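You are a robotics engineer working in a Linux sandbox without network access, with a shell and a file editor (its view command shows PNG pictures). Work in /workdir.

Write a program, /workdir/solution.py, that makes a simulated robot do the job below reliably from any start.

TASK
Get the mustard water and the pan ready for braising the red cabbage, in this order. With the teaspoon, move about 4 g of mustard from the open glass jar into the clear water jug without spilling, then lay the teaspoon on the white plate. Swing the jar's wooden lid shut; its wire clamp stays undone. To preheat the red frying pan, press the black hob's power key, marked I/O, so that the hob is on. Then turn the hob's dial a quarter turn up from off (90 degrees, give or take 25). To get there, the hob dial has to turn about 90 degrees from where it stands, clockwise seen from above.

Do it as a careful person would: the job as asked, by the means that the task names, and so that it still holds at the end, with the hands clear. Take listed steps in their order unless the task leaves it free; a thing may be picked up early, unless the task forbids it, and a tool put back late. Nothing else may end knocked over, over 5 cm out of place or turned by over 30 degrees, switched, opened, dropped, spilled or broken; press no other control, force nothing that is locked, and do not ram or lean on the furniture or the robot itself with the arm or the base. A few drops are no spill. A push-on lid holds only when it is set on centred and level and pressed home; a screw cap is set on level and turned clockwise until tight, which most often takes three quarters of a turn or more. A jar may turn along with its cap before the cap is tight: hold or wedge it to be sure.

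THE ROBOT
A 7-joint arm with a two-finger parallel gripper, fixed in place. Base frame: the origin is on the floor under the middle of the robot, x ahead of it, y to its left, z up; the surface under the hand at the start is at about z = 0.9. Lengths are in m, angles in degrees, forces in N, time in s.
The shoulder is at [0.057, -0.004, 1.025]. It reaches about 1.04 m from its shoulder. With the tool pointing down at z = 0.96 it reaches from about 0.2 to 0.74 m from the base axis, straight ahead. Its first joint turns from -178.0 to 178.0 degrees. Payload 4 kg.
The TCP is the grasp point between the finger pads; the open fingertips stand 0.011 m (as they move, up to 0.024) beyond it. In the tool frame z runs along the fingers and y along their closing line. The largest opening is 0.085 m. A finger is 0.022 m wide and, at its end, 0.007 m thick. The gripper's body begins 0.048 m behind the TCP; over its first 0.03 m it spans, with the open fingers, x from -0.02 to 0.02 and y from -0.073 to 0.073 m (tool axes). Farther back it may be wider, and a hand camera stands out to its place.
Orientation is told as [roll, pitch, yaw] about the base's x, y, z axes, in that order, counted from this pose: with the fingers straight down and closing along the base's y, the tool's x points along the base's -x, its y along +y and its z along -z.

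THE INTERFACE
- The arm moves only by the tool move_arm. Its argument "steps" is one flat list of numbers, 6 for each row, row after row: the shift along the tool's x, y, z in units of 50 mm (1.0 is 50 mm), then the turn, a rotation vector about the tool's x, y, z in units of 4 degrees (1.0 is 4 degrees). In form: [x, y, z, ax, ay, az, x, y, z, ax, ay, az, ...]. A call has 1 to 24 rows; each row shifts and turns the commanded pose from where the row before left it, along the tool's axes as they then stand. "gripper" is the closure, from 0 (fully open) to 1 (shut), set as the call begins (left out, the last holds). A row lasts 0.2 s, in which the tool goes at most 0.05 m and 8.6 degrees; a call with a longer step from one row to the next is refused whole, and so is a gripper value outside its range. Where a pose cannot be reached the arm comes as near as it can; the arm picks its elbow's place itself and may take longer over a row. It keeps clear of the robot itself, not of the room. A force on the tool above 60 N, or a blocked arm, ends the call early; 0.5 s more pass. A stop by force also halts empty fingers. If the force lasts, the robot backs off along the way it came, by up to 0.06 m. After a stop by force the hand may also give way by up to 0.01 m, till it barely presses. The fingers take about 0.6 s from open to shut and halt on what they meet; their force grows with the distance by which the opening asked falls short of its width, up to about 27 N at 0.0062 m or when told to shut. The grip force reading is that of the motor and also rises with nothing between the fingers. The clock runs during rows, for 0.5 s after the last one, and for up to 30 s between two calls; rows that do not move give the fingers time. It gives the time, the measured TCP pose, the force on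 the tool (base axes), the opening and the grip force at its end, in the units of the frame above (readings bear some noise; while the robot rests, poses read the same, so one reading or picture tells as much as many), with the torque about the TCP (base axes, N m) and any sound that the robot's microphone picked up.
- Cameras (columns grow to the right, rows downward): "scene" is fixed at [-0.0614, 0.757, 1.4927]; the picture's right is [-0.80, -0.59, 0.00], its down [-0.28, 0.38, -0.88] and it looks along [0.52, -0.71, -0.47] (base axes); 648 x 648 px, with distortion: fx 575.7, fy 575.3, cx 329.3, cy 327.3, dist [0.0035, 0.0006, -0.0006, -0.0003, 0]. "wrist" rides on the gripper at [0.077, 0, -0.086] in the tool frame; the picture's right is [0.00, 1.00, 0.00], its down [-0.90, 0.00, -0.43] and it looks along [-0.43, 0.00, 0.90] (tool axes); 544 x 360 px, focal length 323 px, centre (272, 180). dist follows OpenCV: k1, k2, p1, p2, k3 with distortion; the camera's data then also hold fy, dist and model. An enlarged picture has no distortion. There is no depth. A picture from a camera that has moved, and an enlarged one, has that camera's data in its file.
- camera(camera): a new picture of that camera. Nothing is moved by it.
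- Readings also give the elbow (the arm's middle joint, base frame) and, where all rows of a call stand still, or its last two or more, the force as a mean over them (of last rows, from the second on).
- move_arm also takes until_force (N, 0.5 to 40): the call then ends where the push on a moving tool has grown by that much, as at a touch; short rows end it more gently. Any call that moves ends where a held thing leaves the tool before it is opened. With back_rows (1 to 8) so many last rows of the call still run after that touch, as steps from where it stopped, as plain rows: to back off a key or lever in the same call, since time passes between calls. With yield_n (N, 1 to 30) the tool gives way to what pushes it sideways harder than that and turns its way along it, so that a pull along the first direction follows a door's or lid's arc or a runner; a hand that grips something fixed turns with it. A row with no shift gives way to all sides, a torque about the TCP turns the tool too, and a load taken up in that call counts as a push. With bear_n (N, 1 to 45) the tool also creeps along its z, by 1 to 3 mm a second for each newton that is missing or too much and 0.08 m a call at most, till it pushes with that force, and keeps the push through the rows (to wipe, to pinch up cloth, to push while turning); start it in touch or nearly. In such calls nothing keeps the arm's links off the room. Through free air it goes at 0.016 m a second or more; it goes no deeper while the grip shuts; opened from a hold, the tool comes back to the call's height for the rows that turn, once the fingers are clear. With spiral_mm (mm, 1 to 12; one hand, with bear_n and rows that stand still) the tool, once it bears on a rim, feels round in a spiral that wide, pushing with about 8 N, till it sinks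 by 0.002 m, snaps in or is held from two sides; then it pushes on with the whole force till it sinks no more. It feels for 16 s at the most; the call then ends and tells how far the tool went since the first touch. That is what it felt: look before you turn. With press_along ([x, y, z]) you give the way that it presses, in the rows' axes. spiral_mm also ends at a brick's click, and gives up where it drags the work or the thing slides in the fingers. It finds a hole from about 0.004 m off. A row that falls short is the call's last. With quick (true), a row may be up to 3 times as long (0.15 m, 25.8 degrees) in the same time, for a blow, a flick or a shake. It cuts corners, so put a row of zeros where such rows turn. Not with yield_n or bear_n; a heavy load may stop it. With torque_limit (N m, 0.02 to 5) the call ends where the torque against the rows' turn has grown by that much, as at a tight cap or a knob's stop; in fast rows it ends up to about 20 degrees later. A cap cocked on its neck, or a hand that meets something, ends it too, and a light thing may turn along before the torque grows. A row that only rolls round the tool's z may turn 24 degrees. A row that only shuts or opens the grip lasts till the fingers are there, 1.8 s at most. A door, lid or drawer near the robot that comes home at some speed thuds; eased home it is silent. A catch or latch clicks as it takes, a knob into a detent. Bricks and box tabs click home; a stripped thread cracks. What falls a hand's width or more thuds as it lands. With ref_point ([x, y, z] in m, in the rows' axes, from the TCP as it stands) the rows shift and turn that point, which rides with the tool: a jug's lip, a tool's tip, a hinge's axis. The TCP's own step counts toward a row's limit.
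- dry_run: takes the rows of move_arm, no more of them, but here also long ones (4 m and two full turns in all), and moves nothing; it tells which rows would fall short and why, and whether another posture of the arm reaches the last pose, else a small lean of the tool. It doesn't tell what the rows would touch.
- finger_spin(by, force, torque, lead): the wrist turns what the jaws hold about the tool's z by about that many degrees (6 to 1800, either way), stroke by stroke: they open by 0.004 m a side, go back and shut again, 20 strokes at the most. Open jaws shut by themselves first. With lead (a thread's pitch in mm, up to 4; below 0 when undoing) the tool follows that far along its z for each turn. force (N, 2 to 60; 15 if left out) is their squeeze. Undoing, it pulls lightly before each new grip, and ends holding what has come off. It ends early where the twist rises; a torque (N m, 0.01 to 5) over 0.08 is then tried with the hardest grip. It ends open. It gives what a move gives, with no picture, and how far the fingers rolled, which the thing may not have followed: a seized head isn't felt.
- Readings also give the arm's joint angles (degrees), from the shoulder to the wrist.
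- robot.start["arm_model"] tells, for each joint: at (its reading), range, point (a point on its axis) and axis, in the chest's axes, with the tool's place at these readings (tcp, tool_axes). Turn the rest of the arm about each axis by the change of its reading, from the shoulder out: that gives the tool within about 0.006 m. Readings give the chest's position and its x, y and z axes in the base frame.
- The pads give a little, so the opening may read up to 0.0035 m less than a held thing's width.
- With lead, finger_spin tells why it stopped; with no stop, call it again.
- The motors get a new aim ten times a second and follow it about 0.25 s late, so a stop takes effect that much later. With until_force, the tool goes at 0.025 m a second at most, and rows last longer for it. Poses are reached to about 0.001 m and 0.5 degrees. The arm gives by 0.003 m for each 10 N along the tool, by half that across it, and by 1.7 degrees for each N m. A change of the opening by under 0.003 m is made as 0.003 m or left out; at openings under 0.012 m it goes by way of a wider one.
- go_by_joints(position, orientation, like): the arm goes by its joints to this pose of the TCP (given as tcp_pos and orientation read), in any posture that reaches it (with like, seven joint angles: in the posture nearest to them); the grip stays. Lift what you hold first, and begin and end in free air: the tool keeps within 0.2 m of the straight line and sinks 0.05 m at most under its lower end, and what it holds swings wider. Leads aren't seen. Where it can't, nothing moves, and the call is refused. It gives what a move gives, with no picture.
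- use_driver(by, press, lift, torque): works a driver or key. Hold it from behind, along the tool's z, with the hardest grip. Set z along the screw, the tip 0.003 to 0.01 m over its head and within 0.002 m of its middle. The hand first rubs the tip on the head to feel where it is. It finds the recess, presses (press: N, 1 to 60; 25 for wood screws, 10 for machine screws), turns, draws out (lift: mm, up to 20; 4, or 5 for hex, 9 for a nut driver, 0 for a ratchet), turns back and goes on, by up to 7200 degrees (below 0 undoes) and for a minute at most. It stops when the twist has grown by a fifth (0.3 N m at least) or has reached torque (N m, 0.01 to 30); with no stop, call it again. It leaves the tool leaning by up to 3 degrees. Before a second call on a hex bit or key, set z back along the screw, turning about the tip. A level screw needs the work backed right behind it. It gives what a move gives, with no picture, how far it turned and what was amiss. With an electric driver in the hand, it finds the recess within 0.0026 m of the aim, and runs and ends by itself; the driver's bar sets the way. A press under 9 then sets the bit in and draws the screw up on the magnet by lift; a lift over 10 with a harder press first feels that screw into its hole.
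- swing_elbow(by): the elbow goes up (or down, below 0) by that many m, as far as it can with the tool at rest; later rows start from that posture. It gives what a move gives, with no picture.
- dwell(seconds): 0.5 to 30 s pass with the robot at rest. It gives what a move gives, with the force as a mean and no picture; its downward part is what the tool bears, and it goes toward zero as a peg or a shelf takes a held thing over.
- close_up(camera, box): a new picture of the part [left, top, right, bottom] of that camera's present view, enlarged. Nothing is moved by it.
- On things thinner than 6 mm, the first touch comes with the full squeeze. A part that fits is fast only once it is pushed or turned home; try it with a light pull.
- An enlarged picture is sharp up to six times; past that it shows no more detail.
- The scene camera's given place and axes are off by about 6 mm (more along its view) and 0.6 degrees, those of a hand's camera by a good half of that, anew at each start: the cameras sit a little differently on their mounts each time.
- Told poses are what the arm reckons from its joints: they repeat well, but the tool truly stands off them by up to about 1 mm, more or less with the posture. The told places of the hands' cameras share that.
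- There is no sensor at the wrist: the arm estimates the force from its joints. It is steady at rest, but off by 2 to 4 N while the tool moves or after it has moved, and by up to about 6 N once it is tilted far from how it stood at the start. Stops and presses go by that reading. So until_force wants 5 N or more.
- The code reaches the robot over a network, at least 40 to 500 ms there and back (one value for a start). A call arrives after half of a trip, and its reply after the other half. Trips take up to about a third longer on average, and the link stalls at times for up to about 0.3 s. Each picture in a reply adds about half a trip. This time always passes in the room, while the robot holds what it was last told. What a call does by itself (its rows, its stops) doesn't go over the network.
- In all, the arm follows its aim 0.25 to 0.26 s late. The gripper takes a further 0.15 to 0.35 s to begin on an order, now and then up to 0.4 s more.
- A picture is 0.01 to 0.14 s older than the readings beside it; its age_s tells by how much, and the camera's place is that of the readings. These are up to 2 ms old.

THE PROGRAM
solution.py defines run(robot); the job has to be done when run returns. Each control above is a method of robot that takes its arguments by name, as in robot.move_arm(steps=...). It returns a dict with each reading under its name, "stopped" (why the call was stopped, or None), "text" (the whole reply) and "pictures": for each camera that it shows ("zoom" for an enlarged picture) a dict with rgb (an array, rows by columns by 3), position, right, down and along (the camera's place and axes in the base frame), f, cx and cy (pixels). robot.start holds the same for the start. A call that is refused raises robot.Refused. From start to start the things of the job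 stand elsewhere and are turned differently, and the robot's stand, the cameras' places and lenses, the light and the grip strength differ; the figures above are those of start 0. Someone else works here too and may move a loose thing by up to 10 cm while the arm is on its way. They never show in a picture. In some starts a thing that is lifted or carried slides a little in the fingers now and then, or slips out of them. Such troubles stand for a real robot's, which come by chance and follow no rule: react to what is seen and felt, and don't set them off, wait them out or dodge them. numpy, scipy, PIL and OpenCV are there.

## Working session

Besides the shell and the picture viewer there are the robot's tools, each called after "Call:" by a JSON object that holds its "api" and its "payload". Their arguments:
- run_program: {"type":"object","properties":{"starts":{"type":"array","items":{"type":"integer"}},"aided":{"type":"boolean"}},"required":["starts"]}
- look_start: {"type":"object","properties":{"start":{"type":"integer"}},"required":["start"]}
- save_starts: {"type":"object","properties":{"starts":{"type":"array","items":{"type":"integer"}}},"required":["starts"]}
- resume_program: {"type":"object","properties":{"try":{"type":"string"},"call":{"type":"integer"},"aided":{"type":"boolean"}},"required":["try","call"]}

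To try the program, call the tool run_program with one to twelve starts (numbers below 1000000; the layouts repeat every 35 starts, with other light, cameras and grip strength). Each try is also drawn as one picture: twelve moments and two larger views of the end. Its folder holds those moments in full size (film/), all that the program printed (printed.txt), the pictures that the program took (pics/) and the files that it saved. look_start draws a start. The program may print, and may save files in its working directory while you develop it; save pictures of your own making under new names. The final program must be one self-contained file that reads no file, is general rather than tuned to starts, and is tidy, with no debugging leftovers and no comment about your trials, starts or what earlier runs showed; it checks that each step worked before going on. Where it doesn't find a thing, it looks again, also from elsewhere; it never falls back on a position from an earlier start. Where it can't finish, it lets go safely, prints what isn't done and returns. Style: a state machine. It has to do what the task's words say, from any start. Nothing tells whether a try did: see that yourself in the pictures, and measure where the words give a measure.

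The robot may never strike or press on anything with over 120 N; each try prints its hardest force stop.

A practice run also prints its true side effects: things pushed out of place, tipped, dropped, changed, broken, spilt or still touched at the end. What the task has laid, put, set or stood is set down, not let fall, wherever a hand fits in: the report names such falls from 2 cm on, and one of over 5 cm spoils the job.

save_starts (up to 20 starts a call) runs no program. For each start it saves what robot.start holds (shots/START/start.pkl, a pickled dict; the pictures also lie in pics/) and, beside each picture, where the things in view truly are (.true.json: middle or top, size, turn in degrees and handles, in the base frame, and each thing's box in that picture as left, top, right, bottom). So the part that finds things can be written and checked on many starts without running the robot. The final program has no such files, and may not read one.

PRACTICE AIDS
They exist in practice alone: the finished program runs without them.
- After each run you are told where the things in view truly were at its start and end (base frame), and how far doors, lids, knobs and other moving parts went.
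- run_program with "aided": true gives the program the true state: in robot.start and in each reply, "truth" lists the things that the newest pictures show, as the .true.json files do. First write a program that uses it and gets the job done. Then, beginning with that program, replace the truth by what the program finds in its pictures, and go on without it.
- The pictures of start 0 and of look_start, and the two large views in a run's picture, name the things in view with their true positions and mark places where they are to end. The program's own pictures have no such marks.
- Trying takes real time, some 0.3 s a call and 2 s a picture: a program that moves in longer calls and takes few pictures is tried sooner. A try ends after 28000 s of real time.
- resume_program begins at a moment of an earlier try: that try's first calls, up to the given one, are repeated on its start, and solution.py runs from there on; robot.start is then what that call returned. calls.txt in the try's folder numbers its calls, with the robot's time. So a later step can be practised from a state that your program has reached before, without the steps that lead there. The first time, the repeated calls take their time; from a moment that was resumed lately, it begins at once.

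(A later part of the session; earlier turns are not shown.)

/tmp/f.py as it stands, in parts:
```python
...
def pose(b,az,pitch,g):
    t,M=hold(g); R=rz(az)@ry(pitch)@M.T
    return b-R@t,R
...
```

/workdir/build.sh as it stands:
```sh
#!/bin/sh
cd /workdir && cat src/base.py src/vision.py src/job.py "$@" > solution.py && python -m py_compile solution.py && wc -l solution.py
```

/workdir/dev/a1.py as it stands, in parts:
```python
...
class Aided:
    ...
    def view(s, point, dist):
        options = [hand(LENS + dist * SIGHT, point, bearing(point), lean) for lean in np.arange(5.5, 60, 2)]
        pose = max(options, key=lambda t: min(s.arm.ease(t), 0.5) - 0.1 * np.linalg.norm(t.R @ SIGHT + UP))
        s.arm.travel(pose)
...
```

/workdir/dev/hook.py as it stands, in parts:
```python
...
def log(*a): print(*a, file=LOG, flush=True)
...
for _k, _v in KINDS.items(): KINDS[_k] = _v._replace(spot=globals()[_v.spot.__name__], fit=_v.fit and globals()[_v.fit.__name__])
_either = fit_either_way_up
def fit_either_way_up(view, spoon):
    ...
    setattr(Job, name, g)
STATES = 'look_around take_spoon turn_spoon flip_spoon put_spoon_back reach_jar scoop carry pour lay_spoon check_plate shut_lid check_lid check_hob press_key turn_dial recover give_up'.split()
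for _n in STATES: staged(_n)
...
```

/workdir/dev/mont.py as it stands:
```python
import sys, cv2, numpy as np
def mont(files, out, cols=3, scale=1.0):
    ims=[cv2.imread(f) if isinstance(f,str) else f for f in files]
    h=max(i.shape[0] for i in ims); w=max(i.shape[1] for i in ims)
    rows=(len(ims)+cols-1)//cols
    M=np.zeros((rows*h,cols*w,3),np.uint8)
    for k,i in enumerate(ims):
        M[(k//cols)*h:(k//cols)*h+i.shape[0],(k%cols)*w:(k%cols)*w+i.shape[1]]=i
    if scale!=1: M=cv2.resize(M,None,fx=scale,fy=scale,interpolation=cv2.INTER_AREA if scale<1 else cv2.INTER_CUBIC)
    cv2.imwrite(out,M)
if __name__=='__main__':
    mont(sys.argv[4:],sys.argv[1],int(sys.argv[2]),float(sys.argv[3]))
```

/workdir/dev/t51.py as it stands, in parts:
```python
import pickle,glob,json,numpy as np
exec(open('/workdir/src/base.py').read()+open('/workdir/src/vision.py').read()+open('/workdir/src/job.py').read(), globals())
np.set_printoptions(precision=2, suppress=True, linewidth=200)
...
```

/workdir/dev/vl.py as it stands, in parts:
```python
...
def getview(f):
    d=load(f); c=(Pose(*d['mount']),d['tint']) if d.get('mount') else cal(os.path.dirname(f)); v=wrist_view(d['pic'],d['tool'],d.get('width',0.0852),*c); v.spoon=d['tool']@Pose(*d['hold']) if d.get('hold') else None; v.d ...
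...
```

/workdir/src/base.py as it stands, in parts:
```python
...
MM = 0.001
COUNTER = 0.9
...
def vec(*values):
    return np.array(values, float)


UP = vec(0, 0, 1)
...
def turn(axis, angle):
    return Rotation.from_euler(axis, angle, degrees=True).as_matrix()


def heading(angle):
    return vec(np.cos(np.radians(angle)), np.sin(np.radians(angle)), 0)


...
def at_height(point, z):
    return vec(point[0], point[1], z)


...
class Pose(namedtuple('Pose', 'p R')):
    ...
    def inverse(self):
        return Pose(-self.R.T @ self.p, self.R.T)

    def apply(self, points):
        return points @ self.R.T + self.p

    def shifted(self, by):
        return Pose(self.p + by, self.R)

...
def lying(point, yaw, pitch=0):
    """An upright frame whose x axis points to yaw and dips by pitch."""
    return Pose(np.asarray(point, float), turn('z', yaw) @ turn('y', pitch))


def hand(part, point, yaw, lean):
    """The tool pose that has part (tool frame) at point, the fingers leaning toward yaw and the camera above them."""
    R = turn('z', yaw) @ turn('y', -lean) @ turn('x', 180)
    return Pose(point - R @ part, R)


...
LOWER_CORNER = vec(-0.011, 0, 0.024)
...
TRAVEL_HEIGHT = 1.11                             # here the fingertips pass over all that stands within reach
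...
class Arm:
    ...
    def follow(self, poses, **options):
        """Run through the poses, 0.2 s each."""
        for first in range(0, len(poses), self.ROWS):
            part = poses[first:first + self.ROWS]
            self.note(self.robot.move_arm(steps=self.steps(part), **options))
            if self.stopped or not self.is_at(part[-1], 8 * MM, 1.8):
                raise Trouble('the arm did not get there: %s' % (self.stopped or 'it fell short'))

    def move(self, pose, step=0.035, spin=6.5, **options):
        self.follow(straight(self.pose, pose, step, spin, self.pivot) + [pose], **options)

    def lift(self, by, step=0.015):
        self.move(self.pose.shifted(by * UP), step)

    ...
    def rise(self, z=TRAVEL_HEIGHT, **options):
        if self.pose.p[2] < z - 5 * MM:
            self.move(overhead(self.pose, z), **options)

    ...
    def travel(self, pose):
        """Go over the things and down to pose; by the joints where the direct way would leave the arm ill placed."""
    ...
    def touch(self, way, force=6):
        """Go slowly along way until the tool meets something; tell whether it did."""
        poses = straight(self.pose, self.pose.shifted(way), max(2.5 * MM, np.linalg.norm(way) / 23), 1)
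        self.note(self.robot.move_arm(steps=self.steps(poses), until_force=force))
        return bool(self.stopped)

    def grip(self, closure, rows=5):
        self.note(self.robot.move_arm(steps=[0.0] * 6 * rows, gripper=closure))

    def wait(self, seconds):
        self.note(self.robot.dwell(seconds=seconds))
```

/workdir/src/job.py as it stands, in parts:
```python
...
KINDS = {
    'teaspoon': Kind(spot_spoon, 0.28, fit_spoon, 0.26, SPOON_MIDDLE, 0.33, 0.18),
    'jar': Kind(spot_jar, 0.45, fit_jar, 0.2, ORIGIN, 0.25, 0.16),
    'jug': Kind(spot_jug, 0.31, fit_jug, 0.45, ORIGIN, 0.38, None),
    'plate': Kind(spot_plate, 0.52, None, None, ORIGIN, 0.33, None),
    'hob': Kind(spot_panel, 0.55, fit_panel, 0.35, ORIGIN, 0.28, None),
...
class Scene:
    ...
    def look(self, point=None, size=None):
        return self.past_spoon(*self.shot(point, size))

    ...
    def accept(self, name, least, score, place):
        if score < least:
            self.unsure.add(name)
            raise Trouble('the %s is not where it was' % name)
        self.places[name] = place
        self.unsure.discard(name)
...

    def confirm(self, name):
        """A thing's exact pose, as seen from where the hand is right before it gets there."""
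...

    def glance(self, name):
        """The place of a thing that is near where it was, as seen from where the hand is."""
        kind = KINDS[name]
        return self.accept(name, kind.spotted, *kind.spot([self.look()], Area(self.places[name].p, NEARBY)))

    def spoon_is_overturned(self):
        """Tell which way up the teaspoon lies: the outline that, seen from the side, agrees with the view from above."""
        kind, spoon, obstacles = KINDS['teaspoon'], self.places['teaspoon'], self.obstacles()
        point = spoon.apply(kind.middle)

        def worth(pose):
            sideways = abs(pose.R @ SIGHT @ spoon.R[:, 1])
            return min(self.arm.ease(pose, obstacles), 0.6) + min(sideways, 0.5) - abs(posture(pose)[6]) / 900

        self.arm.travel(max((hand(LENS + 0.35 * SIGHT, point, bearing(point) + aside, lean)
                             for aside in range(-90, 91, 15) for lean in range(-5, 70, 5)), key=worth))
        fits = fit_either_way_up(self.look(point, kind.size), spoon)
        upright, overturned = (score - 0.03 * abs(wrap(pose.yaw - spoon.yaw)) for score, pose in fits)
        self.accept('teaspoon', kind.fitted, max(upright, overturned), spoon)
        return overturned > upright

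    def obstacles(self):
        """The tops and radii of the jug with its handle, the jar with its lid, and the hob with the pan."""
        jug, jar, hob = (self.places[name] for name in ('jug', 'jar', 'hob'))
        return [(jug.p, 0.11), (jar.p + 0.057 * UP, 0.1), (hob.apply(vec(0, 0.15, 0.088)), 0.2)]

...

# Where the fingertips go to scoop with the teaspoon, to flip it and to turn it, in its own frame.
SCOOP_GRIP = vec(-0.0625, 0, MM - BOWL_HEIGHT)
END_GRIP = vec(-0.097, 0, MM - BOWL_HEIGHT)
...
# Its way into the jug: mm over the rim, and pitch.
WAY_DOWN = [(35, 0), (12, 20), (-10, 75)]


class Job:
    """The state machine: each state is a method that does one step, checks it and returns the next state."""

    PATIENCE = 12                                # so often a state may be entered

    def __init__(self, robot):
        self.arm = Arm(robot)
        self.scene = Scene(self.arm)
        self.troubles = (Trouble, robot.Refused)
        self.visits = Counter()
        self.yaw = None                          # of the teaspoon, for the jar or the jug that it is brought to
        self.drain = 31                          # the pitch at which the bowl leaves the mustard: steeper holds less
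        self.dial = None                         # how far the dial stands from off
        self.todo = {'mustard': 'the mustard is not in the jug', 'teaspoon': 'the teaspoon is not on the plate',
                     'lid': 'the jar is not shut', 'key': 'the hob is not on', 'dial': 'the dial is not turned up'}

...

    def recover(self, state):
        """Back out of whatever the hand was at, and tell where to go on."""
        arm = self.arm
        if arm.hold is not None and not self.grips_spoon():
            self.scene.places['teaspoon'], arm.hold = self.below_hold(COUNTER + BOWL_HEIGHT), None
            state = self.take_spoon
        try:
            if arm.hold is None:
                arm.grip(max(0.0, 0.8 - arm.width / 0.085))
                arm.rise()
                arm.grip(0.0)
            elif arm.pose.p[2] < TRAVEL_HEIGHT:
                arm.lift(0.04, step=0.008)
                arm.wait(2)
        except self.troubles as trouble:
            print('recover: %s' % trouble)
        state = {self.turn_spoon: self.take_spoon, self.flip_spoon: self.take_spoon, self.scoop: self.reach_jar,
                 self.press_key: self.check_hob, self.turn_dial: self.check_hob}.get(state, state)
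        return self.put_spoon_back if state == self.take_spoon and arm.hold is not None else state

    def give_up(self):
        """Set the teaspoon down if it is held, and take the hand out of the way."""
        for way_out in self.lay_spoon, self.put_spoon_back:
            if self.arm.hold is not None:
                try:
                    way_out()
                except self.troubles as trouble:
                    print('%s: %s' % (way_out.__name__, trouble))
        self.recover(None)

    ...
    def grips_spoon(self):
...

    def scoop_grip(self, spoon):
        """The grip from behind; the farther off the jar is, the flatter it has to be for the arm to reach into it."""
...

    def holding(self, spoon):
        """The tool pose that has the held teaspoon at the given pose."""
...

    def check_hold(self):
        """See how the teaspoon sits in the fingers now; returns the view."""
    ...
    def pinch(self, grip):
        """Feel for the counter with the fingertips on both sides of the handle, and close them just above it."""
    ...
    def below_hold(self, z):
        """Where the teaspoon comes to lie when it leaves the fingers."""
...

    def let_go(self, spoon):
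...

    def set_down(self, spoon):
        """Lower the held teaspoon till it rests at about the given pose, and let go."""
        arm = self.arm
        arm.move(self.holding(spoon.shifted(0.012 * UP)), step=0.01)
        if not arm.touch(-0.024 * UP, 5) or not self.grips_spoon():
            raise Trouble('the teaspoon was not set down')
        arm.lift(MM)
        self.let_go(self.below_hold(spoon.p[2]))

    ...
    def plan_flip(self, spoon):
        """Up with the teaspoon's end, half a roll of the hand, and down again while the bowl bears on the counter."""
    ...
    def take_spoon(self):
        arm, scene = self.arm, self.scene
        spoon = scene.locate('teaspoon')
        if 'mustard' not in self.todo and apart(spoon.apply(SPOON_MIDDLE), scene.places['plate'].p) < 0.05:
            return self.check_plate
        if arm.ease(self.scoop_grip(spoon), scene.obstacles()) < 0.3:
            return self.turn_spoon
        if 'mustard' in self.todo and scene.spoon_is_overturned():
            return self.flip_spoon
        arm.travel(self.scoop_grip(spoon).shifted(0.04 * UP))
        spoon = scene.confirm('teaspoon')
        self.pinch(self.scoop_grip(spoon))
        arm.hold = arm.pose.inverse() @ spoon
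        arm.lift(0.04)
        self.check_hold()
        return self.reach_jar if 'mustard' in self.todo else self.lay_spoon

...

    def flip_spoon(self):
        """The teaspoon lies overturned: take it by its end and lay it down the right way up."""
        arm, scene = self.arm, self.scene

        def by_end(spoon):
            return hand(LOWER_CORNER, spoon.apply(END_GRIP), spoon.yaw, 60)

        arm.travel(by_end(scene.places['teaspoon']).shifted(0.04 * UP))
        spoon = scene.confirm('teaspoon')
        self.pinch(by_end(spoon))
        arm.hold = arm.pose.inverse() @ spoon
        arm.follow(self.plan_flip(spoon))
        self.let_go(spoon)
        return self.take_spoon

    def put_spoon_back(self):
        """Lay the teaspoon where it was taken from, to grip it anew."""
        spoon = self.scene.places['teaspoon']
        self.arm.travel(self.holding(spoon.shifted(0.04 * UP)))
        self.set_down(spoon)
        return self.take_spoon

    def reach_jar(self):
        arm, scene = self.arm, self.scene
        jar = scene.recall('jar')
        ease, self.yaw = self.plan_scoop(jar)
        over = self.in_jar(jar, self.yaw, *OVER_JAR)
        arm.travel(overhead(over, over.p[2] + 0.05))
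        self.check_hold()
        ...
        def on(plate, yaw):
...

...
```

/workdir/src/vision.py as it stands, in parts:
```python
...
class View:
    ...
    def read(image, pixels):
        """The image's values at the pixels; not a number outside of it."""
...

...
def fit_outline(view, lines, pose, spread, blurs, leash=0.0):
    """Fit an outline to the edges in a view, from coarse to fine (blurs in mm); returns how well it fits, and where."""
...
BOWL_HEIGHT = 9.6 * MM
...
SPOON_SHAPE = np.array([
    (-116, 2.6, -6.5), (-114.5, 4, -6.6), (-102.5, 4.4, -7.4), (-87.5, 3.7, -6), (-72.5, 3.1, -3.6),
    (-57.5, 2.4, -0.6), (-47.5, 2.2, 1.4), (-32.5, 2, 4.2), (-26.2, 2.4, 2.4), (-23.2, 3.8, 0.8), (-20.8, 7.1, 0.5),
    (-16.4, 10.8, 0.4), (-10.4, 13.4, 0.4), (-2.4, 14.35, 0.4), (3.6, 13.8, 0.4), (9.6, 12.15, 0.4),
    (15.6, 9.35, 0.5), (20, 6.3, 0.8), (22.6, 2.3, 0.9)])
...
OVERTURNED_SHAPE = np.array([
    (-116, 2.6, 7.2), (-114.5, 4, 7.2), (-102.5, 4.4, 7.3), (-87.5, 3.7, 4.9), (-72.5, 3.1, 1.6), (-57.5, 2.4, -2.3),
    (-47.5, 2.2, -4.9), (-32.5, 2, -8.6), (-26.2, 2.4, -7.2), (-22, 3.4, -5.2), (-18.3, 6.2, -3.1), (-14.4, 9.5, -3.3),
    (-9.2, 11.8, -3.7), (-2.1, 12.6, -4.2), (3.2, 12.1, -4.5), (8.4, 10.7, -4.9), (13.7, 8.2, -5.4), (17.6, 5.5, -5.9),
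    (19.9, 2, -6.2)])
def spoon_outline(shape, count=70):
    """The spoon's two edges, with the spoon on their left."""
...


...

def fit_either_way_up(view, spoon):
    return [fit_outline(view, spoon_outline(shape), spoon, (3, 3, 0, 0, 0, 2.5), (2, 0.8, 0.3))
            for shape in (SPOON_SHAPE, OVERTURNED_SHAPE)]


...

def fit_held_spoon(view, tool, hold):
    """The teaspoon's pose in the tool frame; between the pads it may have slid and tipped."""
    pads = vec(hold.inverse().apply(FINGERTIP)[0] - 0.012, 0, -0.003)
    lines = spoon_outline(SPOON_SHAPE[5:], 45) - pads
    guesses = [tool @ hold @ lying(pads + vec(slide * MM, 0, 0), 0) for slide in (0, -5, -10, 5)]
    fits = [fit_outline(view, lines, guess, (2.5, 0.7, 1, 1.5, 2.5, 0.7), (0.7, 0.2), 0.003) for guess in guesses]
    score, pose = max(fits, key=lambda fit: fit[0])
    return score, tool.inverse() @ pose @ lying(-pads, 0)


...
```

```bash
cd /workdir/dev && cat > t58.py <<'EOF'
from vl import *
def rolled(a):
    c=vec(0,0,-8.5*MM); R=turn('x',a); return (spoon_outline(SPOON_SHAPE)-c)@R.T+c
O=[rolled(0),rolled(18),rolled(-18),spoon_outline(OVERTURNED_SHAPE)]
for f in sorted(glob.glob('/workdir/runs/0[012]*/[0-9][0-9]_*.pkl')):
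    if not any(k in f for k in ('take','flip','grip','pick','spoon')): continue
    try: v=getview(f)
    except Exception as e: continue
    if v.spoon is not None or 'teaspoon' not in v.T: continue
    if 'teaspoon' not in v.d.get('fresh',['teaspoon']): continue
    t=v.T['teaspoon']; c=vec(*t['centre'])
    if c[2]>0.915: continue
    sp=lying(at_height(c+0.0475*heading(t['yaw']),0.9096),t['yaw']+(180 if t['tilt']>900 else 0))
    d=sp.p-v.eye.p; dist=np.linalg.norm(d); d/=dist
    if abs(d@sp.R[:,0])<0.45 or dist>0.25 or abs(d@sp.R[:,1])>0.1: continue
    r=[fit_outline(v, o, sp, (3, 3, 0, 0, 0, 2.5), (2, 0.8, 0.3)) for o in O]
    s=np.array([a for a,_ in r]); o=np.sort(s)
    print('%-34s'%f[14:-4],'%3d'%t['tilt'],'f %d dist %.2f along %5.2f'%(v.focal,dist,d@sp.R[:,0]),s,'best',s.argmax(),'margin %.2f'%(o[-1]-o[-2]))
EOF
python t58.py
```

```text
009_start0/12_pick                   0 f 323 dist 0.20 along  0.64 [0.43 0.36 0.39 0.39] best 0 margin 0.04
009_start0/18_gripped                1 f 808 dist 0.17 along  0.69 [0.32 0.19 0.2  0.14] best 0 margin 0.13
009_start3/21_gripped                0 f 808 dist 0.17 along  0.67 [0.29 0.15 0.18 0.15] best 0 margin 0.10
010_start2/12_pick                   0 f 323 dist 0.20 along  0.65 [0.6  0.42 0.43 0.38] best 0 margin 0.18
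010_start2/18_gripped                0 f 814 dist 0.17 along  0.67 [0.29 0.18 0.2  0.17] best 0 margin 0.10
010_start3/18_gripped                1 f 814 dist 0.17 along  0.67 [0.28 0.15 0.18 0.15] best 0 margin 0.11
010_start5/12_pick                   0 f 323 dist 0.20 along  0.64 [0.54 0.41 0.41 0.43] best 0 margin 0.11
010_start5/18_gripped                1 f 808 dist 0.17 along  0.68 [0.28 0.17 0.18 0.17] best 0 margin 0.10
010_start6/12_pick                   0 f 323 dist 0.21 along  0.65 [0.58 0.42 0.42 0.38] best 0 margin 0.16
010_start6/18_gripped                0 f 807 dist 0.17 along  0.67 [0.29 0.17 0.2  0.19] best 0 margin 0.09
011_start1/18_gripped                0 f 814 dist 0.17 along  0.67 [0.28 0.17 0.21 0.17] best 0 margin 0.07
011_start10/12_pick                  0 f 323 dist 0.18 along  0.69 [0.61 0.44 0.45 0.43] best 0 margin 0.16
011_start10/18_gripped               0 f 808 dist 0.16 along  0.68 [0.27 0.16 0.19 0.16] best 0 margin 0.08
011_start4/18_gripped                5 f 825 dist 0.17 along  0.68 [0.25 0.18 0.15 0.16] best 0 margin 0.07
011_start7/18_gripped                0 f 810 dist 0.16 along  0.68 [0.26 0.13 0.18 0.14] best 0 margin 0.08
011_start8/18_gripped                1 f 814 dist 0.17 along  0.67 [0.21 0.14 0.15 0.14] best 0 margin 0.06
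011_start9/25_gripped                4 f 825 dist 0.17 along  0.67 [0.28 0.18 0.13 0.2 ] best 0 margin 0.08
012_start0/15_take_spoon             0 f 340 dist 0.20 along  0.58 [0.44 0.27 0.3  0.3 ] best 0 margin 0.14
012_start3/15_take_spoon             0 f 347 dist 0.20 along  0.57 [0.54 0.3  0.29 0.34] best 0 margin 0.20
013_start12/15_take_spoon            0 f 344 dist 0.20 along  0.58 [0.55 0.38 0.38 0.39] best 0 margin 0.16
013_start3/15_take_spoon             5 f 347 dist 0.20 along  0.57 [0.49 0.35 0.26 0.34] best 0 margin 0.15
013_start8/18_take_spoon             5 f 345 dist 0.20 along  0.56 [0.51 0.37 0.37 0.35] best 0 margin 0.14
017_start11/12_take_spoon            0 f 341 dist 0.20 along  0.59 [0.45 0.26 0.34 0.3 ] best 0 margin 0.11
017_start14/15_take_spoon            0 f 357 dist 0.21 along  0.59 [0.55 0.32 0.33 0.38] best 0 margin 0.17
017_start2/15_take_spoon             0 f 351 dist 0.20 along  0.57 [0.5  0.32 0.35 0.35] best 0 margin 0.15
017_start6/15_take_spoon             0 f 351 dist 0.20 along  0.57 [0.47 0.28 0.33 0.32] best 0 margin 0.14
018_start11/12_take_spoon            0 f 339 dist 0.20 along  0.59 [0.44 0.26 0.32 0.3 ] best 0 margin 0.12
018_start14/15_take_spoon            5 f 358 dist 0.21 along  0.58 [0.49 0.36 0.28 0.36] best 0 margin 0.13
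019_start11/12_take_spoon            0 f 339 dist 0.20 along  0.58 [0.44 0.25 0.31 0.29] best 0 margin 0.13
019_start2/15_take_spoon             0 f 350 dist 0.20 along  0.58 [0.48 0.26 0.34 0.3 ] best 0 margin 0.14
020_start11/12_take_spoon            0 f 337 dist 0.20 along  0.58 [0.45 0.26 0.32 0.29] best 0 margin 0.13
020_start2/15_take_spoon             0 f 352 dist 0.20 along  0.57 [0.52 0.3  0.35 0.34] best 0 margin 0.18
021_start0/15_take_spoon             0 f 339 dist 0.20 along  0.58 [0.47 0.3  0.32 0.34] best 0 margin 0.13
021_start1/18_take_spoon             5 f 343 dist 0.20 along  0.56 [0.5  0.37 0.36 0.38] best 0 margin 0.12
021_start1/25_take_spoon             0 f 343 dist 0.20 along  0.57 [0.52 0.31 0.3  0.43] best 0 margin 0.09
021_start2/15_take_spoon             0 f 349 dist 0.20 along  0.57 [0.49 0.29 0.35 0.31] best 0 margin 0.14
021_start4/12_turn_spoon             0 f 323 dist 0.19 along  0.69 [0.58 0.33 0.39 0.42] best 0 margin 0.16
021_start4/15_take_spoon             0 f 341 dist 0.20 along  0.58 [0.44 0.31 0.33 0.3 ] best 0 margin 0.12
021_start5/15_take_spoon             0 f 343 dist 0.20 along  0.58 [0.46 0.34 0.35 0.36] best 0 margin 0.10
021_start6/15_take_spoon             0 f 353 dist 0.20 along  0.57 [0.48 0.27 0.35 0.32] best 0 margin 0.13
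022_start10/16_take_spoon            0 f 332 dist 0.19 along  0.57 [0.47 0.31 0.27 0.31] best 0 margin 0.16
022_start10/24_take_spoon          176 f 333 dist 0.19 along  0.58 [0.33 0.29 0.38 0.49] best 3 margin 0.11
022_start10/27_take_spoon          176 f 332 dist 0.19 along  0.58 [0.3  0.26 0.29 0.46] best 3 margin 0.16
022_start13/13_take_spoon            0 f 343 dist 0.20 along  0.57 [0.51 0.39 0.32 0.37] best 0 margin 0.12
022_start7/20_take_spoon             0 f 324 dist 0.19 along  0.57 [0.47 0.34 0.36 0.36] best 0 margin 0.11
022_start9/16_take_spoon             0 f 346 dist 0.20 along  0.57 [0.38 0.27 0.29 0.3 ] best 0 margin 0.08
023_start14/16_take_spoon            0 f 356 dist 0.21 along  0.59 [0.53 0.33 0.31 0.37] best 0 margin 0.16
023_start14/22_take_spoon          176 f 357 dist 0.21 along  0.59 [0.3  0.33 0.27 0.44] best 3 margin 0.11
023_start7/16_take_spoon             0 f 324 dist 0.19 along  0.58 [0.52 0.3  0.3  0.38] best 0 margin 0.13
023_start7/21_flip_spoon           176 f 365 dist 0.21 along  0.67 [0.35 0.31 0.4  0.52] best 3 margin 0.11
023_start7/25_take_spoon             0 f 324 dist 0.19 along  0.57 [0.51 0.34 0.29 0.38] best 0 margin 0.13
024_start11/13_take_spoon            0 f 340 dist 0.20 along  0.58 [0.43 0.25 0.3  0.29] best 0 margin 0.13
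024_start11/19_flip_spoon          176 f 379 dist 0.22 along  0.68 [0.32 0.29 0.34 0.44] best 3 margin 0.11
024_start11/23_take_spoon            0 f 339 dist 0.20 along  0.58 [0.4  0.27 0.3  0.28] best 0 margin 0.10
024_start13/13_take_spoon            0 f 340 dist 0.20 along  0.62 [0.51 0.38 0.37 0.39] best 0 margin 0.11
024_start13/18_flip_spoon          176 f 379 dist 0.22 along  0.67 [0.32 0.37 0.34 0.48] best 3 margin 0.11
024_start13/25_take_spoon            5 f 339 dist 0.20 along  0.62 [0.5  0.4  0.27 0.37] best 0 margin 0.09
024_start14/16_take_spoon            0 f 357 dist 0.21 along  0.59 [0.54 0.3  0.31 0.38] best 0 margin 0.15
024_start14/22_flip_spoon          176 f 397 dist 0.23 along  0.68 [0.38 0.34 0.33 0.54] best 3 margin 0.15
024_start14/44_take_spoon           18 f 357 dist 0.21 along  0.59 [0.36 0.53 0.34 0.37] best 1 margin 0.16
024_start19/12_turn_spoon            0 f 323 dist 0.18 along  0.69 [0.58 0.42 0.4  0.42] best 0 margin 0.15
024_start19/16_take_spoon            0 f 334 dist 0.19 along  0.57 [0.52 0.32 0.32 0.4 ] best 0 margin 0.12
024_start19/25_flip_spoon          176 f 373 dist 0.22 along  0.68 [0.37 0.35 0.31 0.5 ] best 3 margin 0.13
024_start19/29_take_spoon            5 f 333 dist 0.19 along  0.57 [0.51 0.36 0.36 0.38] best 0 margin 0.13
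024_start19/33_take_spoon           18 f 332 dist 0.19 along  0.56 [0.36 0.52 0.28 0.4 ] best 1 margin 0.13
```

```bash
cd /workdir && tail -32 runs/024_start19/log.txt | cut -c1-260; cat dev/x_over.py; grep -n "" runs/024_start19/calls.txt | sed -n '1,5p;95,125p' | cut -c1-140
```

```text
  pic 46_reach_jar 0.08
  fit_held_spoon 0.16 [0.644  0.3489 1.1032] 51.9 err [33.  40.9 13.3] 144.9 hold [24.5 -4.1 70.4] pitch 36.4 corner -58.1 (0.5s)
TROUBLE reach_jar Trouble('the teaspoon does not show in the fingers')
STATE recover t 293.0
STATE reach_jar t 293.0
    move t 294.9 [0.6119, 0.31, 1.171] q [38, 28, 23, 53, -18, 77, 34] w 0.0051 F [-0.4, 2.3, -1.0]  
    move t 296.1 [0.6107, 0.3098, 1.1581] q [39, 27, 23, 56, -18, 74, 34] w 0.0058 F [-0.5, 1.8, -1.5]  
  pic 47_reach_jar 0.08
  fit_held_spoon 0.15 [0.6438 0.3489 1.1044] 52.0 err [33.2 40.1 14.9] 146.0 hold [25.1 -4.1 69.7] pitch 36.1 corner -57.8 (0.5s)
TROUBLE reach_jar Trouble('the teaspoon does not show in the fingers')
STATE recover t 296.1
STATE give_up t 296.1
STATE lay_spoon t 296.1
    move t 298.0 [0.6112, 0.31, 1.1704] q [38, 28, 23, 53, -18, 76, 33] w 0.0051 F [-0.6, 2.2, -1.6]  
    move t 299.4 [0.611, 0.3101, 1.2425] q [34, 32, 22, 31, -19, 93, 30] w 0.0058 F [-0.9, 2.1, -0.6]  
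    go_b t 309.5 [0.4453, -0.1137, 1.2429] q [22, 17, 1, 80, 57, 108, -147] w 0.0051 F [0.7, 1.8, -1.7]  
    move t 311.7 [0.4448, -0.1138, 1.1227] q [14, 33, 1, 77, 45, 112, -122] w 0.0051 F [-1.0, 2.8, -0.7]  
  pic 48_lay_spoon 0.08
  fit_held_spoon 0.04 [ 0.4165 -0.1781  1.1091] -110.6 err [-28.5 -40.   43.5] 144.4 hold [20.9 -1.3 68.4] pitch 0.5 corner -54.2 (0.5s)
TROUBLE lay_spoon Trouble('the teaspoon does not show in the fingers')
STATE put_spoon_back t 311.7
    move t 314.7 [0.4451, -0.1135, 1.2423] q [24, 17, 4, 79, 56, 108, -146] w 0.0051 F [0.5, 4.1, -0.9]  
  REFUSED go_by_joints it found no way there; nothing moved
    go_b t 323.2 [0.4624, -0.1187, 1.2922] q [-16, 13, 1, 45, 0, 111, 0] w 0.0051 F [-0.8, 1.8, -0.6]  
    go_b t 329.7 [0.3725, 0.3942, 1.242] q [20, 25, 0, 67, -61, 101, 107] w 0.0019 F [1.5, 2.1, -2.1]  
    move t 332.6 [0.3729, 0.3934, 0.9636] q [19, 42, 0, 94, -60, 79, 145] w 0.0019 F [0.7, 3.6, -2.1]  
    move t 334.1 [0.3712, 0.3959, 0.9587] q [19, 42, 0, 96, -61, 78, 148] w 0.0019 F [-3.6, -3.1, 46.6]  
TROUBLE put_spoon_back Trouble('the arm did not get there: it fell short')
STATE recover t 334.1
    move t 337.1 [0.3729, 0.3963, 0.9609] q [19, 42, 0, 96, -61, 77, 148] w 0.0189 F [1.7, 2.6, 3.1]  
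    move t 338.9 [0.378, 0.399, 1.0829] q [19, 32, 0, 86, -59, 88, 129] w 0.0189 F [0.5, 2.9, -0.9]  
END 338.9 cpu 32.153589258

_reach = Job.reach_jar
@functools.wraps(_reach)
def reach_jar(s):
    if 'over' in DEV:
        return None if STOP else _reach(s)
    DEV['over'] = 1; a = s.arm; spoon = s.scene.places['teaspoon']
    way = s.plan_flip(spoon)[:-20]
    a.follow(way); a.touch(-0.04 * UP, 5); s.let_go(spoon)
    return s.take_spoon
Job.reach_jar = reach_jar
STOP = False
1:1 1.3 s move_arm
2:2 9.0 s go_by_joints
3:3 10.2 s move_arm
4:4 10.3 s camera
5:5 13.3 s move_arm
95:95 183.6 s move_arm
96:96 185.7 s move_arm
97:97 187.2 s move_arm
98:98 189.0 s move_arm
99:99 193.9 s move_arm
100:100 194.0 s camera
101:101 195.2 s close_up
102:102 197.7 s move_arm
103:103 197.8 s close_up
104:104 199.4 s move_arm
105:105 206.5 s go_by_joints
106:106 208.8 s move_arm
107:107 208.9 s close_up
108:108 210.7 s move_arm
109:109 212.6 s move_arm
110:110 213.7 s move_arm
111:111 215.9 s move_arm
112:112 217.1 s move_arm
113:113 219.1 s move_arm
114:114 221.0 s move_arm
115:115 223.4 s move_arm
116:116 227.3 s move_arm
117:117 227.5 s camera
118:118 228.6 s close_up
119:119 231.0 s move_arm
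120:120 231.1 s close_up
121:121 232.8 s move_arm
122:122 239.7 s go_by_joints
123:123 241.9 s move_arm
124:124 242.1 s close_up
125:125 243.9 s move_arm
```

```bash
cd /workdir && python - <<'EOF'
import re
v=open('src/vision.py').read()
old=v[v.index("def fit_either_way_up"):v.index("def fit_held_spoon")]
new='''def fit_rest(view, spoon):
    """Like fit_spoon, and how the teaspoon rests: level, rolled to one side of its bowl, or overturned."""
    level, keel = spoon_outline(SPOON_SHAPE), -0.0085 * UP
    rests = [('level', level), ('overturned', spoon_outline(OVERTURNED_SHAPE)),
             *(('rolled', (level - keel) @ turn('x', roll) + keel) for roll in (18, -18))]
    fits = [(*fit_outline(view, lines, spoon, (3, 3, 0, 0, 0, 2.5), (2, 0.8, 0.3)), rest) for rest, lines in rests]
    return max(fits, key=lambda fit: fit[0])


def fit_spoon(view, spoon):
    return fit_rest(view, spoon)[:2]


'''
v=v.replace(old,new); open('src/vision.py','w').write(v)

j=open('src/job.py').read()
old=j[j.index("    def spoon_is_overturned"):j.index("    def obstacles")]
j=j.replace(old,'')
j=j.replace('''    def glance(self, name):''','''    def confirm_rest(self):
        """The teaspoon's exact pose and how it rests, which shows best from behind its handle."""
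        kind, place = KINDS['teaspoon'], self.places['teaspoon']
        score, place, rest = fit_rest(self.look(place.apply(kind.middle), kind.size), place)
        return self.accept('teaspoon', kind.fitted, score, place), rest

    def glance(self, name):''')
j=j.replace('''        if 'mustard' in self.todo and scene.spoon_is_overturned():
            return self.flip_spoon
        arm.travel(self.scoop_grip(spoon).shifted(0.04 * UP))
        spoon = scene.confirm('teaspoon')
''','''        arm.travel(self.scoop_grip(spoon).shifted(0.04 * UP))
        spoon, rest = scene.confirm_rest()
        if rest != 'level':
            return self.flip_spoon if rest == 'overturned' else self.level_spoon
''')
old=j[j.index("    def flip_spoon"):j.index("    def reach_jar")]
new='''    def flip_spoon(self):
        """The teaspoon lies overturned: take it by its end and lay it down the right way up."""
        arm, spoon = self.arm, self.scene.places['teaspoon']
        arm.move(end_grip(spoon).shifted(0.04 * UP))
        self.pinch(end_grip(spoon))
        arm.hold = arm.pose.inverse() @ spoon
        arm.follow(self.plan_flip(spoon))
        self.let_go(spoon)
        return self.take_spoon

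    def level_spoon(self):
        """The teaspoon lies rolled and would twist in the fingers: a touch on its flat end rights it."""
        arm, spoon = self.arm, self.scene.places['teaspoon']
        arm.move(end_grip(spoon).shifted(0.04 * UP), gripper=1.0)
        arm.move(end_grip(spoon).shifted(0.014 * UP), step=0.01)
        arm.touch(-0.016 * UP)
        arm.lift(0.02, step=0.005)
        arm.rise(gripper=0.0)
        return self.take_spoon

    def put_spoon_back(self):
        """Lay the teaspoon where it was taken from, to grip it anew; it may hang lower than it did."""
        spoon = self.scene.places['teaspoon']
        self.arm.travel(self.holding(spoon.shifted(0.08 * UP)))
        self.set_down(spoon, 0.08)
        return self.take_spoon

'''
j=j.replace(old,new)
j=j.replace('''    def set_down(self, spoon):
        """Lower the held teaspoon till it rests at about the given pose, and let go."""
        arm = self.arm
        arm.move(self.holding(spoon.shifted(0.012 * UP)), step=0.01)
        if not arm.touch(-0.024 * UP, 5) or not self.grips_spoon():
''','''    def set_down(self, spoon, height=0.012):
        """Feel the held teaspoon down from a height till it rests at about the given pose, and let go."""
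        arm = self.arm
        arm.move(self.holding(spoon.shifted(height * UP)), step=0.01)
        if not arm.touch(-(height + 0.012) * UP, 5) or not self.grips_spoon():
''')
j=j.replace('''WAY_DOWN = [(35, 0), (12, 20), (-10, 75)]

''','''WAY_DOWN = [(35, 0), (12, 20), (-10, 75)]


def end_grip(spoon):
    return hand(LOWER_CORNER, spoon.apply(END_GRIP), spoon.yaw, 60)

''')
old=j[j.index("    def recover(self, state)"):j.index("    def give_up")]
new='''    def recover(self, state):
        """Back out of whatever the hand was at, and tell where to go on."""
        arm = self.arm
        if arm.hold is not None and not self.grips_spoon():
            self.scene.places['teaspoon'], arm.hold = self.below_hold(COUNTER + BOWL_HEIGHT), None
            state = self.take_spoon
        if state in (self.turn_spoon, self.flip_spoon, self.level_spoon):
            state = self.take_spoon
        try:
            if arm.hold is None:
                arm.grip(max(0.0, 0.8 - arm.width / 0.085))
                arm.rise()
                arm.grip(0.0)
            elif arm.pose.p[2] < TRAVEL_HEIGHT:
                arm.lift(0.04, step=0.008)
                arm.wait(2)
        except self.troubles as trouble:
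            print('recover: %s' % trouble)
        if arm.hold is not None and (state == self.take_spoon or self.see_hold() is None):
            return self.put_spoon_back
        return {self.scoop: self.reach_jar, self.press_key: self.check_hob, self.turn_dial: self.check_hob}.get(state, state)

'''
j=j.replace(old,new)
open('src/job.py','w').write(j)
EOF
grep -n "check_hold" src/job.py
```

```text
262:    def check_hold(self):
275:        view = self.check_hold()
428:        self.check_hold()
480:        self.check_hold()
490:        self.check_hold()
512:        self.check_hold()
538:        self.check_hold()
546:                self.check_hold()
```

```bash
cd /workdir && python - <<'EOF'
j=open('src/job.py').read()
old=j[j.index("    def recover(self, state)"):j.index("    def give_up")]
new='''    def recover(self, state):
        """Back out of whatever the hand was at, and tell where to go on."""
        arm = self.arm
        state = {self.turn_spoon: self.take_spoon, self.flip_spoon: self.take_spoon, self.level_spoon: self.take_spoon,
                 self.scoop: self.reach_jar, self.press_key: self.check_hob, self.turn_dial: self.check_hob
                 }.get(state, state)
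        if arm.hold is not None and not self.grips_spoon():
            self.scene.places['teaspoon'], arm.hold = self.below_hold(COUNTER + BOWL_HEIGHT), None
            state = self.take_spoon
        anew = state == self.take_spoon
        try:
            if arm.hold is None:
                arm.grip(max(0.0, 0.8 - arm.width / 0.085))
                arm.rise()
                arm.grip(0.0)
            else:
                if arm.pose.p[2] < TRAVEL_HEIGHT:
                    arm.lift(0.04, step=0.008)
                    arm.wait(2)
                self.check_hold()
        except self.troubles as trouble:
            print('recover: %s' % trouble)
            anew = True
        return self.put_spoon_back if anew and arm.hold is not None else state

'''
j=j.replace(old,new)
j=j.replace("# of the teaspoon, for the jar or the jug that it is brought to","# of the teaspoon in the jar")
j=j.replace("to scoop with the teaspoon, to flip it and to turn it","to scoop with the teaspoon, to right it and to turn it")
open('src/job.py','w').write(j)
h=open('dev/hook.py').read()
old=h[h.index("_either = "):h.index("_shot = ")]
new='''_rest = fit_rest
def fit_rest(view, spoon):
    r = _rest(view, spoon); d = spoon.p - view.eye.p; d /= np.linalg.norm(d)
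    log('  rest %s %.2f along %.2f tilt %s' % (r[2], r[0], d @ spoon.R[:, 0], TRUTH.get('teaspoon', {}).get('tilt'))); return r
'''
h=h.replace(old,new).replace("flip_spoon put","flip_spoon level_spoon put")
open('dev/hook.py','w').write(h)
EOF
cat dev/summ.py; grep -n "pic 2[23]_\|STATE" runs/024_start14/log.txt | head -20; awk '/STATE flip_spoon/,/pic 23_/' runs/024_start14/log.txt | cut -c1-100; sed -n 75,100p runs/024_start14/calls.txt
```

```text
import sys,glob,re,collections
for r in sorted(sum((glob.glob('/workdir/runs/'+a+'*') for a in sys.argv[1:]),[]),key=lambda r:(r[14:17],int(r.split('start')[1]))):
    L=open(r+'/log.txt').read().split('\n'); sc=collections.defaultdict(list); er=collections.defaultdict(float); st=[]; g=[]; extra=[]; F=0; cor=[]; gj=0
    for l in L:
        w=l.split()
        if not w: continue
        if w[0]=='STATE': st.append(w[1])
        elif w[0] in('TROUBLE','MOVED','REFUSED','Traceback') and not re.search('shred|dish|heap',l): extra.append(l.strip()[:140])
        elif w[0]=='mustard_in_bowl': g.append('%.1f'%float(w[1]))
        elif w[0]=='dial_angle': g.append('d'+w[1])
        elif w[0]=='go_b': gj+=1
        elif re.match('spot_|fit_|find_',w[0]):
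            sc[w[0]].append(float(w[1])); m=re.search(r'err \[([^\]]*)\]',l)
            if m: er[w[0]]=max(er[w[0]],max(abs(float(x)) for x in m.group(1).split()))
            m=re.search(r'corner (\S+)',l)
            if m: cor.append(float(m.group(1)))
    ab=dict(look_around='L',take_spoon='T',turn_spoon='U',flip_spoon='F',put_spoon_back='B',reach_jar='R',scoop='S',carry='C',pour='P',lay_spoon='Y',check_plate='y',shut_lid='J',check_lid='j',check_hob='h',press_key='K',turn_dial='D',recover='!',give_up='X')
    print(r[14:],''.join(ab.get(s,'?') for s in st),' '.join(g),'corner %.0f..%.0f'%(min(cor or [0]),max(cor or [0])),'joints',gj)
    print('   ',' '.join('%s %.2f%s'%(k.replace('spot_','s:').replace('fit_','f:').replace('find_','').replace('_spoon','').replace('_lid',''),min(v),'/%.0f'%er[k] if er[k] else '') for k,v in sc.items()))
    for e in extra: print('     ',e)
1:STATE look_around t 0.0
33:STATE take_spoon t 41.7
40:STATE turn_spoon t 45.4
58:STATE take_spoon t 72.7
87:STATE take_spoon t 118.4
100:STATE flip_spoon t 130.2
102:  pic 22_flip_spoon 0.18
115:STATE take_spoon t 161.4
117:  pic 23_take_spoon 
126:STATE recover t 169.2
129:STATE take_spoon t 173.0
140:STATE recover t 178.6
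143:STATE take_spoon t 182.5
154:STATE recover t 187.9
157:STATE take_spoon t 191.7
168:STATE recover t 197.1
171:STATE take_spoon t 200.8
182:STATE recover t 206.4
185:STATE take_spoon t 210.1
196:STATE recover t 215.6
STATE flip_spoon t 130.2
    move t 135.6 [0.3806, 0.3031, 0.9629] q [8, 50, -14, 76, -33, 95, 136] w 0.0852 F [1.0, 0.1, -0.
  pic 22_flip_spoon 0.18
  either up 0.38 over 0.53 side 0.00 along 0.68 tilt 176
  fit_spoon 0.53 [0.2874 0.3624 0.9096] 147.9 err [-77.2  48.1] -179.1  (0.3s)
    move t 138.0 [0.3818, 0.3029, 0.9303] q [8, 53, -14, 77, -33, 92, 137] w 0.0255 F [1.0, 0.3, 0.2
    move t 140.0 [0.3826, 0.3031, 0.9216] q [8, 54, -14, 77, -32, 91, 138] w 0.0255 F [1.3, 1.1, 0.8
    move t 141.0 [0.3826, 0.303, 0.9238] q [8, 53, -14, 77, -32, 91, 138] w 0.0255 F [2.0, 0.3, -0.4
    move t 143.0 [0.3826, 0.303, 0.9237] q [8, 53, -14, 77, -32, 91, 138] w 0.0093 F [2.1, 0.4, -0.5
    move t 148.9 [0.3593, 0.3168, 1.0289] q [20, 44, 6, 77, -48, 108, 12] w 0.0093 F [1.5, 2.1, -0.2
    move t 154.3 [0.387, 0.3, 0.9598] q [24, 40, 9, 81, -37, 92, -38] w 0.0093 F [0.8, 0.3, 1.9]  
    move t 156.1 [0.392, 0.2957, 0.9348] q [29, 37, 11, 85, -33, 83, -39] w 0.0087 F [1.5, 1.9, 3.3]
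    move t 158.2 [0.3924, 0.2957, 0.9341] q [29, 38, 11, 84, -33, 83, -39] w 0.0255 F [1.5, -0.2, -0
    move t 159.6 [0.3925, 0.2961, 0.964] q [29, 36, 11, 82, -32, 87, -41] w 0.0255 F [1.6, -1.9, -2.
    move t 161.4 [0.3925, 0.2957, 1.1111] q [28, 30, 10, 64, -32, 107, -54] w 0.0852 F [0.5, 1.9, -1
STATE take_spoon t 161.4
    move t 165.7 [0.3077, 0.3122, 1.1278] q [50, -6, -1, 103, 0, 57, 0] w 0.0852 F [2.0, 0.1, -0.8] 
  pic 23_take_spoon 
75 154.3 s move_arm
76 156.1 s move_arm
77 158.2 s move_arm
78 159.6 s move_arm
79 161.4 s move_arm
80 165.7 s move_arm
81 165.8 s camera
82 166.8 s close_up
83 169.2 s move_arm
84 169.4 s close_up
85 171.4 s move_arm
86 173.0 s move_arm
87 174.9 s move_arm
88 175.1 s camera
89 176.2 s close_up
90 178.6 s move_arm
91 178.8 s close_up
92 180.9 s move_arm
93 182.5 s move_arm
94 184.4 s move_arm
95 184.6 s camera
96 185.6 s close_up
97 187.9 s move_arm
98 188.1 s close_up
99 190.1 s move_arm
100 191.7 s move_arm
```

```bash
cd /workdir && sed -i "s/flip_spoon='F',/flip_spoon='F',level_spoon='V',/" dev/summ.py && ./build.sh dev/hook.py && python -c "import ast;ast.parse(open('solution.py').read())" && echo ok
```

```text
1537 solution.py
ok
```

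Call:
{"api": "resume_program", "payload": {"try": "024_start14", "call": 79, "aided": true}}

```text
start 14: the program ran to its end; ended at 375 s after 120 calls; force stops 0; side effects: none; picture: runs/025_start14/film.png
truly, at the start (base frame, m): teaspoon middle [0.27, 0.29, 0.907], turned 101.0 degrees; clip-top mustard jar middle [0.65, 0.351, 0.957], turned -76.0 degrees; water jug middle [0.34, 0.099, 0.972], turned -19.0 degrees; side plate middle [0.425, -0.316, 0.91], turned 177.0 degrees; wooden jar lid middle [0.67, 0.272, 1.022], turned to 125.0 degrees (shut 0.0, open 125.0); hob power key middle [0.587, -0.145, 0.952], slid to -0.0 (shut 0.0, open 0.002); hob dial middle [0.587, -0.335, 0.965], turned to 0.0 degrees (shut 0.0, open 235.0)
truly, at the end (base frame, m): teaspoon middle [0.427, -0.317, 0.913], turned 52.0 degrees; clip-top mustard jar middle [0.65, 0.351, 0.957], turned -75.0 degrees; water jug middle [0.34, 0.099, 0.972], turned -19.0 degrees; side plate middle [0.425, -0.316, 0.91], turned 177.0 degrees; wooden jar lid middle [0.65, 0.35, 1.022], turned to -0.0 degrees (shut 0.0, open 125.0); hob power key middle [0.587, -0.145, 0.952], slid to -0.0 (shut 0.0, open 0.002); hob dial middle [0.587, -0.335, 0.965], turned to 90.3 degrees (shut 0.0, open 235.0); red frying pan middle [0.746, -0.339, 0.995], turned -108.0 degrees; glass hob middle [0.735, -0.25, 0.926], turned -90.0 degrees; silicone turner middle [0.647, -0.015, 0.908], turned 180.0 degrees; linen drawer middle [0.406, -0.327, 0.768], slid to 0.0 (shut 0.0, open 0.34)
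truly, parts that move: wooden jar lid turns from 0 (shut) to 125 (open) degrees: 125 at the start, -0 to 125 on the way, -0 at the end; hob power key slides from 0 (shut) to 2 (open) mm: -0 at the start, -0 to 0.9 on the way, -0 at the end; hob dial turns from 0 (shut) to 235 (open) degrees: 0 at the start, 0 to 90.3 on the way, 90.3 at the end; wire clamp lever turns from 0 (shut) to 155 (open) degrees: 155 at the start, 153.8 to 155 on the way, 153.8 at the end; wire clamp loop turns from 0 (shut) to 235 (open) degrees: 235 at the start, 235 to 235 on the way, 235 at the end; wire clamp bow slides from 0 (shut) to 9 (open) mm: -0 at the start, -0 to -0 on the way, -0 at the end; utensil drawer slides from 0 (shut) to 340 (open) mm: 0 at the start, 0 to 0 on the way, 0 at the end; linen drawer slides from 0 (shut) to 340 (open) mm: 0 at the start, 0 to 0 on the way, 0 at the end
All done.
```

Call:
{"api": "resume_program", "payload": {"try": "024_start19", "call": 115, "aided": true}}

```text
start 19: the program ran to its end; ended at 443 s after 124 calls; force stops 0; side effects: none; picture: runs/026_start19/film.png
truly, at the start (base frame, m): teaspoon middle [0.334, 0.43, 0.907], turned 120.0 degrees; clip-top mustard jar middle [0.65, 0.351, 0.957], turned -76.0 degrees; water jug middle [0.328, 0.143, 0.972], turned 162.0 degrees; side plate middle [0.411, -0.188, 0.91], turned -106.0 degrees; wooden jar lid middle [0.67, 0.272, 1.022], turned to 125.0 degrees (shut 0.0, open 125.0); hob power key middle [0.587, -0.145, 0.952], slid to -0.0 (shut 0.0, open 0.002); hob dial middle [0.587, -0.335, 0.965], turned to 0.0 degrees (shut 0.0, open 235.0); silicone turner middle [0.647, -0.015, 0.908], turned -180.0 degrees
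truly, at the end (base frame, m): teaspoon middle [0.411, -0.187, 0.913], turned 70.0 degrees; clip-top mustard jar middle [0.65, 0.351, 0.957], turned -76.0 degrees; water jug middle [0.328, 0.143, 0.972], turned 162.0 degrees; side plate middle [0.411, -0.188, 0.91], turned -106.0 degrees; wooden jar lid middle [0.65, 0.35, 1.021], turned to -0.0 degrees (shut 0.0, open 125.0); hob power key middle [0.587, -0.145, 0.952], slid to -0.0 (shut 0.0, open 0.002); hob dial middle [0.587, -0.335, 0.965], turned to 90.1 degrees (shut 0.0, open 235.0); red frying pan middle [0.746, -0.339, 0.995], turned -108.0 degrees; glass hob middle [0.735, -0.25, 0.926], turned -90.0 degrees; silicone turner middle [0.647, -0.015, 0.908], turned -180.0 degrees; linen drawer middle [0.406, -0.327, 0.768], slid to 0.0 (shut 0.0, open 0.34); red cabbage shred middle [0.913, -0.009, 0.954], turned -123.0 degrees
truly, parts that move: wooden jar lid turns from 0 (shut) to 125 (open) degrees: 125 at the start, -0 to 125 on the way, -0 at the end; hob power key slides from 0 (shut) to 2 (open) mm: -0 at the start, -0 to 0.9 on the way, -0 at the end; hob dial turns from 0 (shut) to 235 (open) degrees: 0 at the start, 0 to 90.2 on the way, 90.1 at the end; wire clamp lever turns from 0 (shut) to 155 (open) degrees: 155 at the start, 154 to 155 on the way, 154 at the end; wire clamp loop turns from 0 (shut) to 235 (open) degrees: 235 at the start, 235 to 235 on the way, 235 at the end; wire clamp bow slides from 0 (shut) to 9 (open) mm: -0 at the start, -0 to -0 on the way, -0 at the end; utensil drawer slides from 0 (shut) to 340 (open) mm: 0 at the start, 0 to 0 on the way, 0 at the end; linen drawer slides from 0 (shut) to 340 (open) mm: 0 at the start, 0 to 0 on the way, 0 at the end
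All done.
```

```bash
cd /workdir && python dev/summ.py 025 026; grep -h "rest \|STATE" runs/025_start14/log.txt runs/026_start19/log.txt | head -40 | paste -sd' ' | fold -w 220; awk '/STATE level_spoon/,/STATE take/' runs/025_start14/log.txt | cut -c1-150
```

```text
025_start14 LTVTRSCCPYyJjhKhDh 4.0 0.0 d-6 d90 corner -64..-43 joints 3
    s:spoon 0.56/3 s:jar 0.75/5 s:jug 0.54/2 s:plate 0.61/2 s:panel 0.79/3 f:jug 0.65/4 f:jar 0.47/2 open 0.65/2 f:spoon 0.41/2 f:held 0.48/2 f:shut 0.60/3 f:panel 0.57/1
026_start19 LTVTRSCPYyJjhKhDh 4.4 0.0 d-6 d90 corner -64..-55 joints 4
    s:spoon 0.49/3 s:jar 0.78/4 s:jug 0.56/2 s:plate 0.75/2 s:panel 0.79/2 f:jug 0.74/1 f:jar 0.42/2 open 0.70/1 f:spoon 0.47/4 f:held 0.51/2 f:shut 0.57/2 f:panel 0.60/1
      REFUSED go_by_joints it found no way there; nothing moved
      REFUSED go_by_joints it found no way there; nothing moved
STATE look_around t 161.4 STATE take_spoon t 198.6   rest rolled 0.50 along 0.14 tilt 18   rest rolled 0.51 along 0.59 tilt 18 STATE level_spoon t 208.9 STATE take_spoon t 218.6   rest level 0.41 along 0.13 tilt 0   rest
 level 0.52 along 0.58 tilt 0 STATE reach_jar t 238.7 STATE scoop t 246.3 STATE carry t 262.7 STATE carry t 270.8 STATE pour t 273.2 STATE lay_spoon t 285.2 STATE check_plate t 303.9   rest level 0.56 along 0.14 tilt 0 S
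TATE shut_lid t 308.4 STATE check_lid t 331.8 STATE check_hob t 334.3 STATE press_key t 338.8 STATE check_hob t 349.6 STATE turn_dial t 351.7 STATE check_hob t 370.2 STATE look_around t 223.4 STATE take_spoon t 255.7   r
est rolled 0.52 along 0.14 tilt 18   rest rolled 0.50 along 0.56 tilt 18 STATE level_spoon t 266.0 STATE take_spoon t 275.9   rest level 0.49 along 0.14 tilt 0   rest level 0.55 along 0.57 tilt 0 STATE reach_jar t 295.6 
STATE scoop t 302.1 STATE carry t 318.4 STATE pour t 325.8 STATE lay_spoon t 337.4 STATE check_plate t 360.3   rest level 0.47 along 0.14 tilt 5 STATE shut_lid t 373.1 STATE check_lid t 398.9
STATE level_spoon t 208.9
    move t 211.2 [0.3952, 0.2944, 0.9627] q [14, 50, 0, 74, -40, 101, 141] w 0.0 F [1.0, -0.1, -0.6]  
    move t 212.6 [0.3946, 0.2948, 0.9371] q [15, 52, 0, 75, -40, 99, 144] w 0.0 F [0.5, 0.2, -0.5]  
    move t 214.9 [0.3953, 0.2951, 0.9242] q [15, 53, 0, 75, -40, 98, 145] w 0.0 F [1.4, 1.2, 1.7] stopped in row 7: the force on the tool changed by a
    move t 216.8 [0.395, 0.2947, 0.9443] q [15, 51, 0, 74, -40, 100, 143] w 0.0 F [1.3, 0.6, -2.9]  
    move t 218.6 [0.3951, 0.2953, 1.1106] q [11, 35, -3, 71, -44, 107, 141] w 0.0849 F [0.3, 0.0, -0.8]  
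STATE take_spoon t 218.6
```

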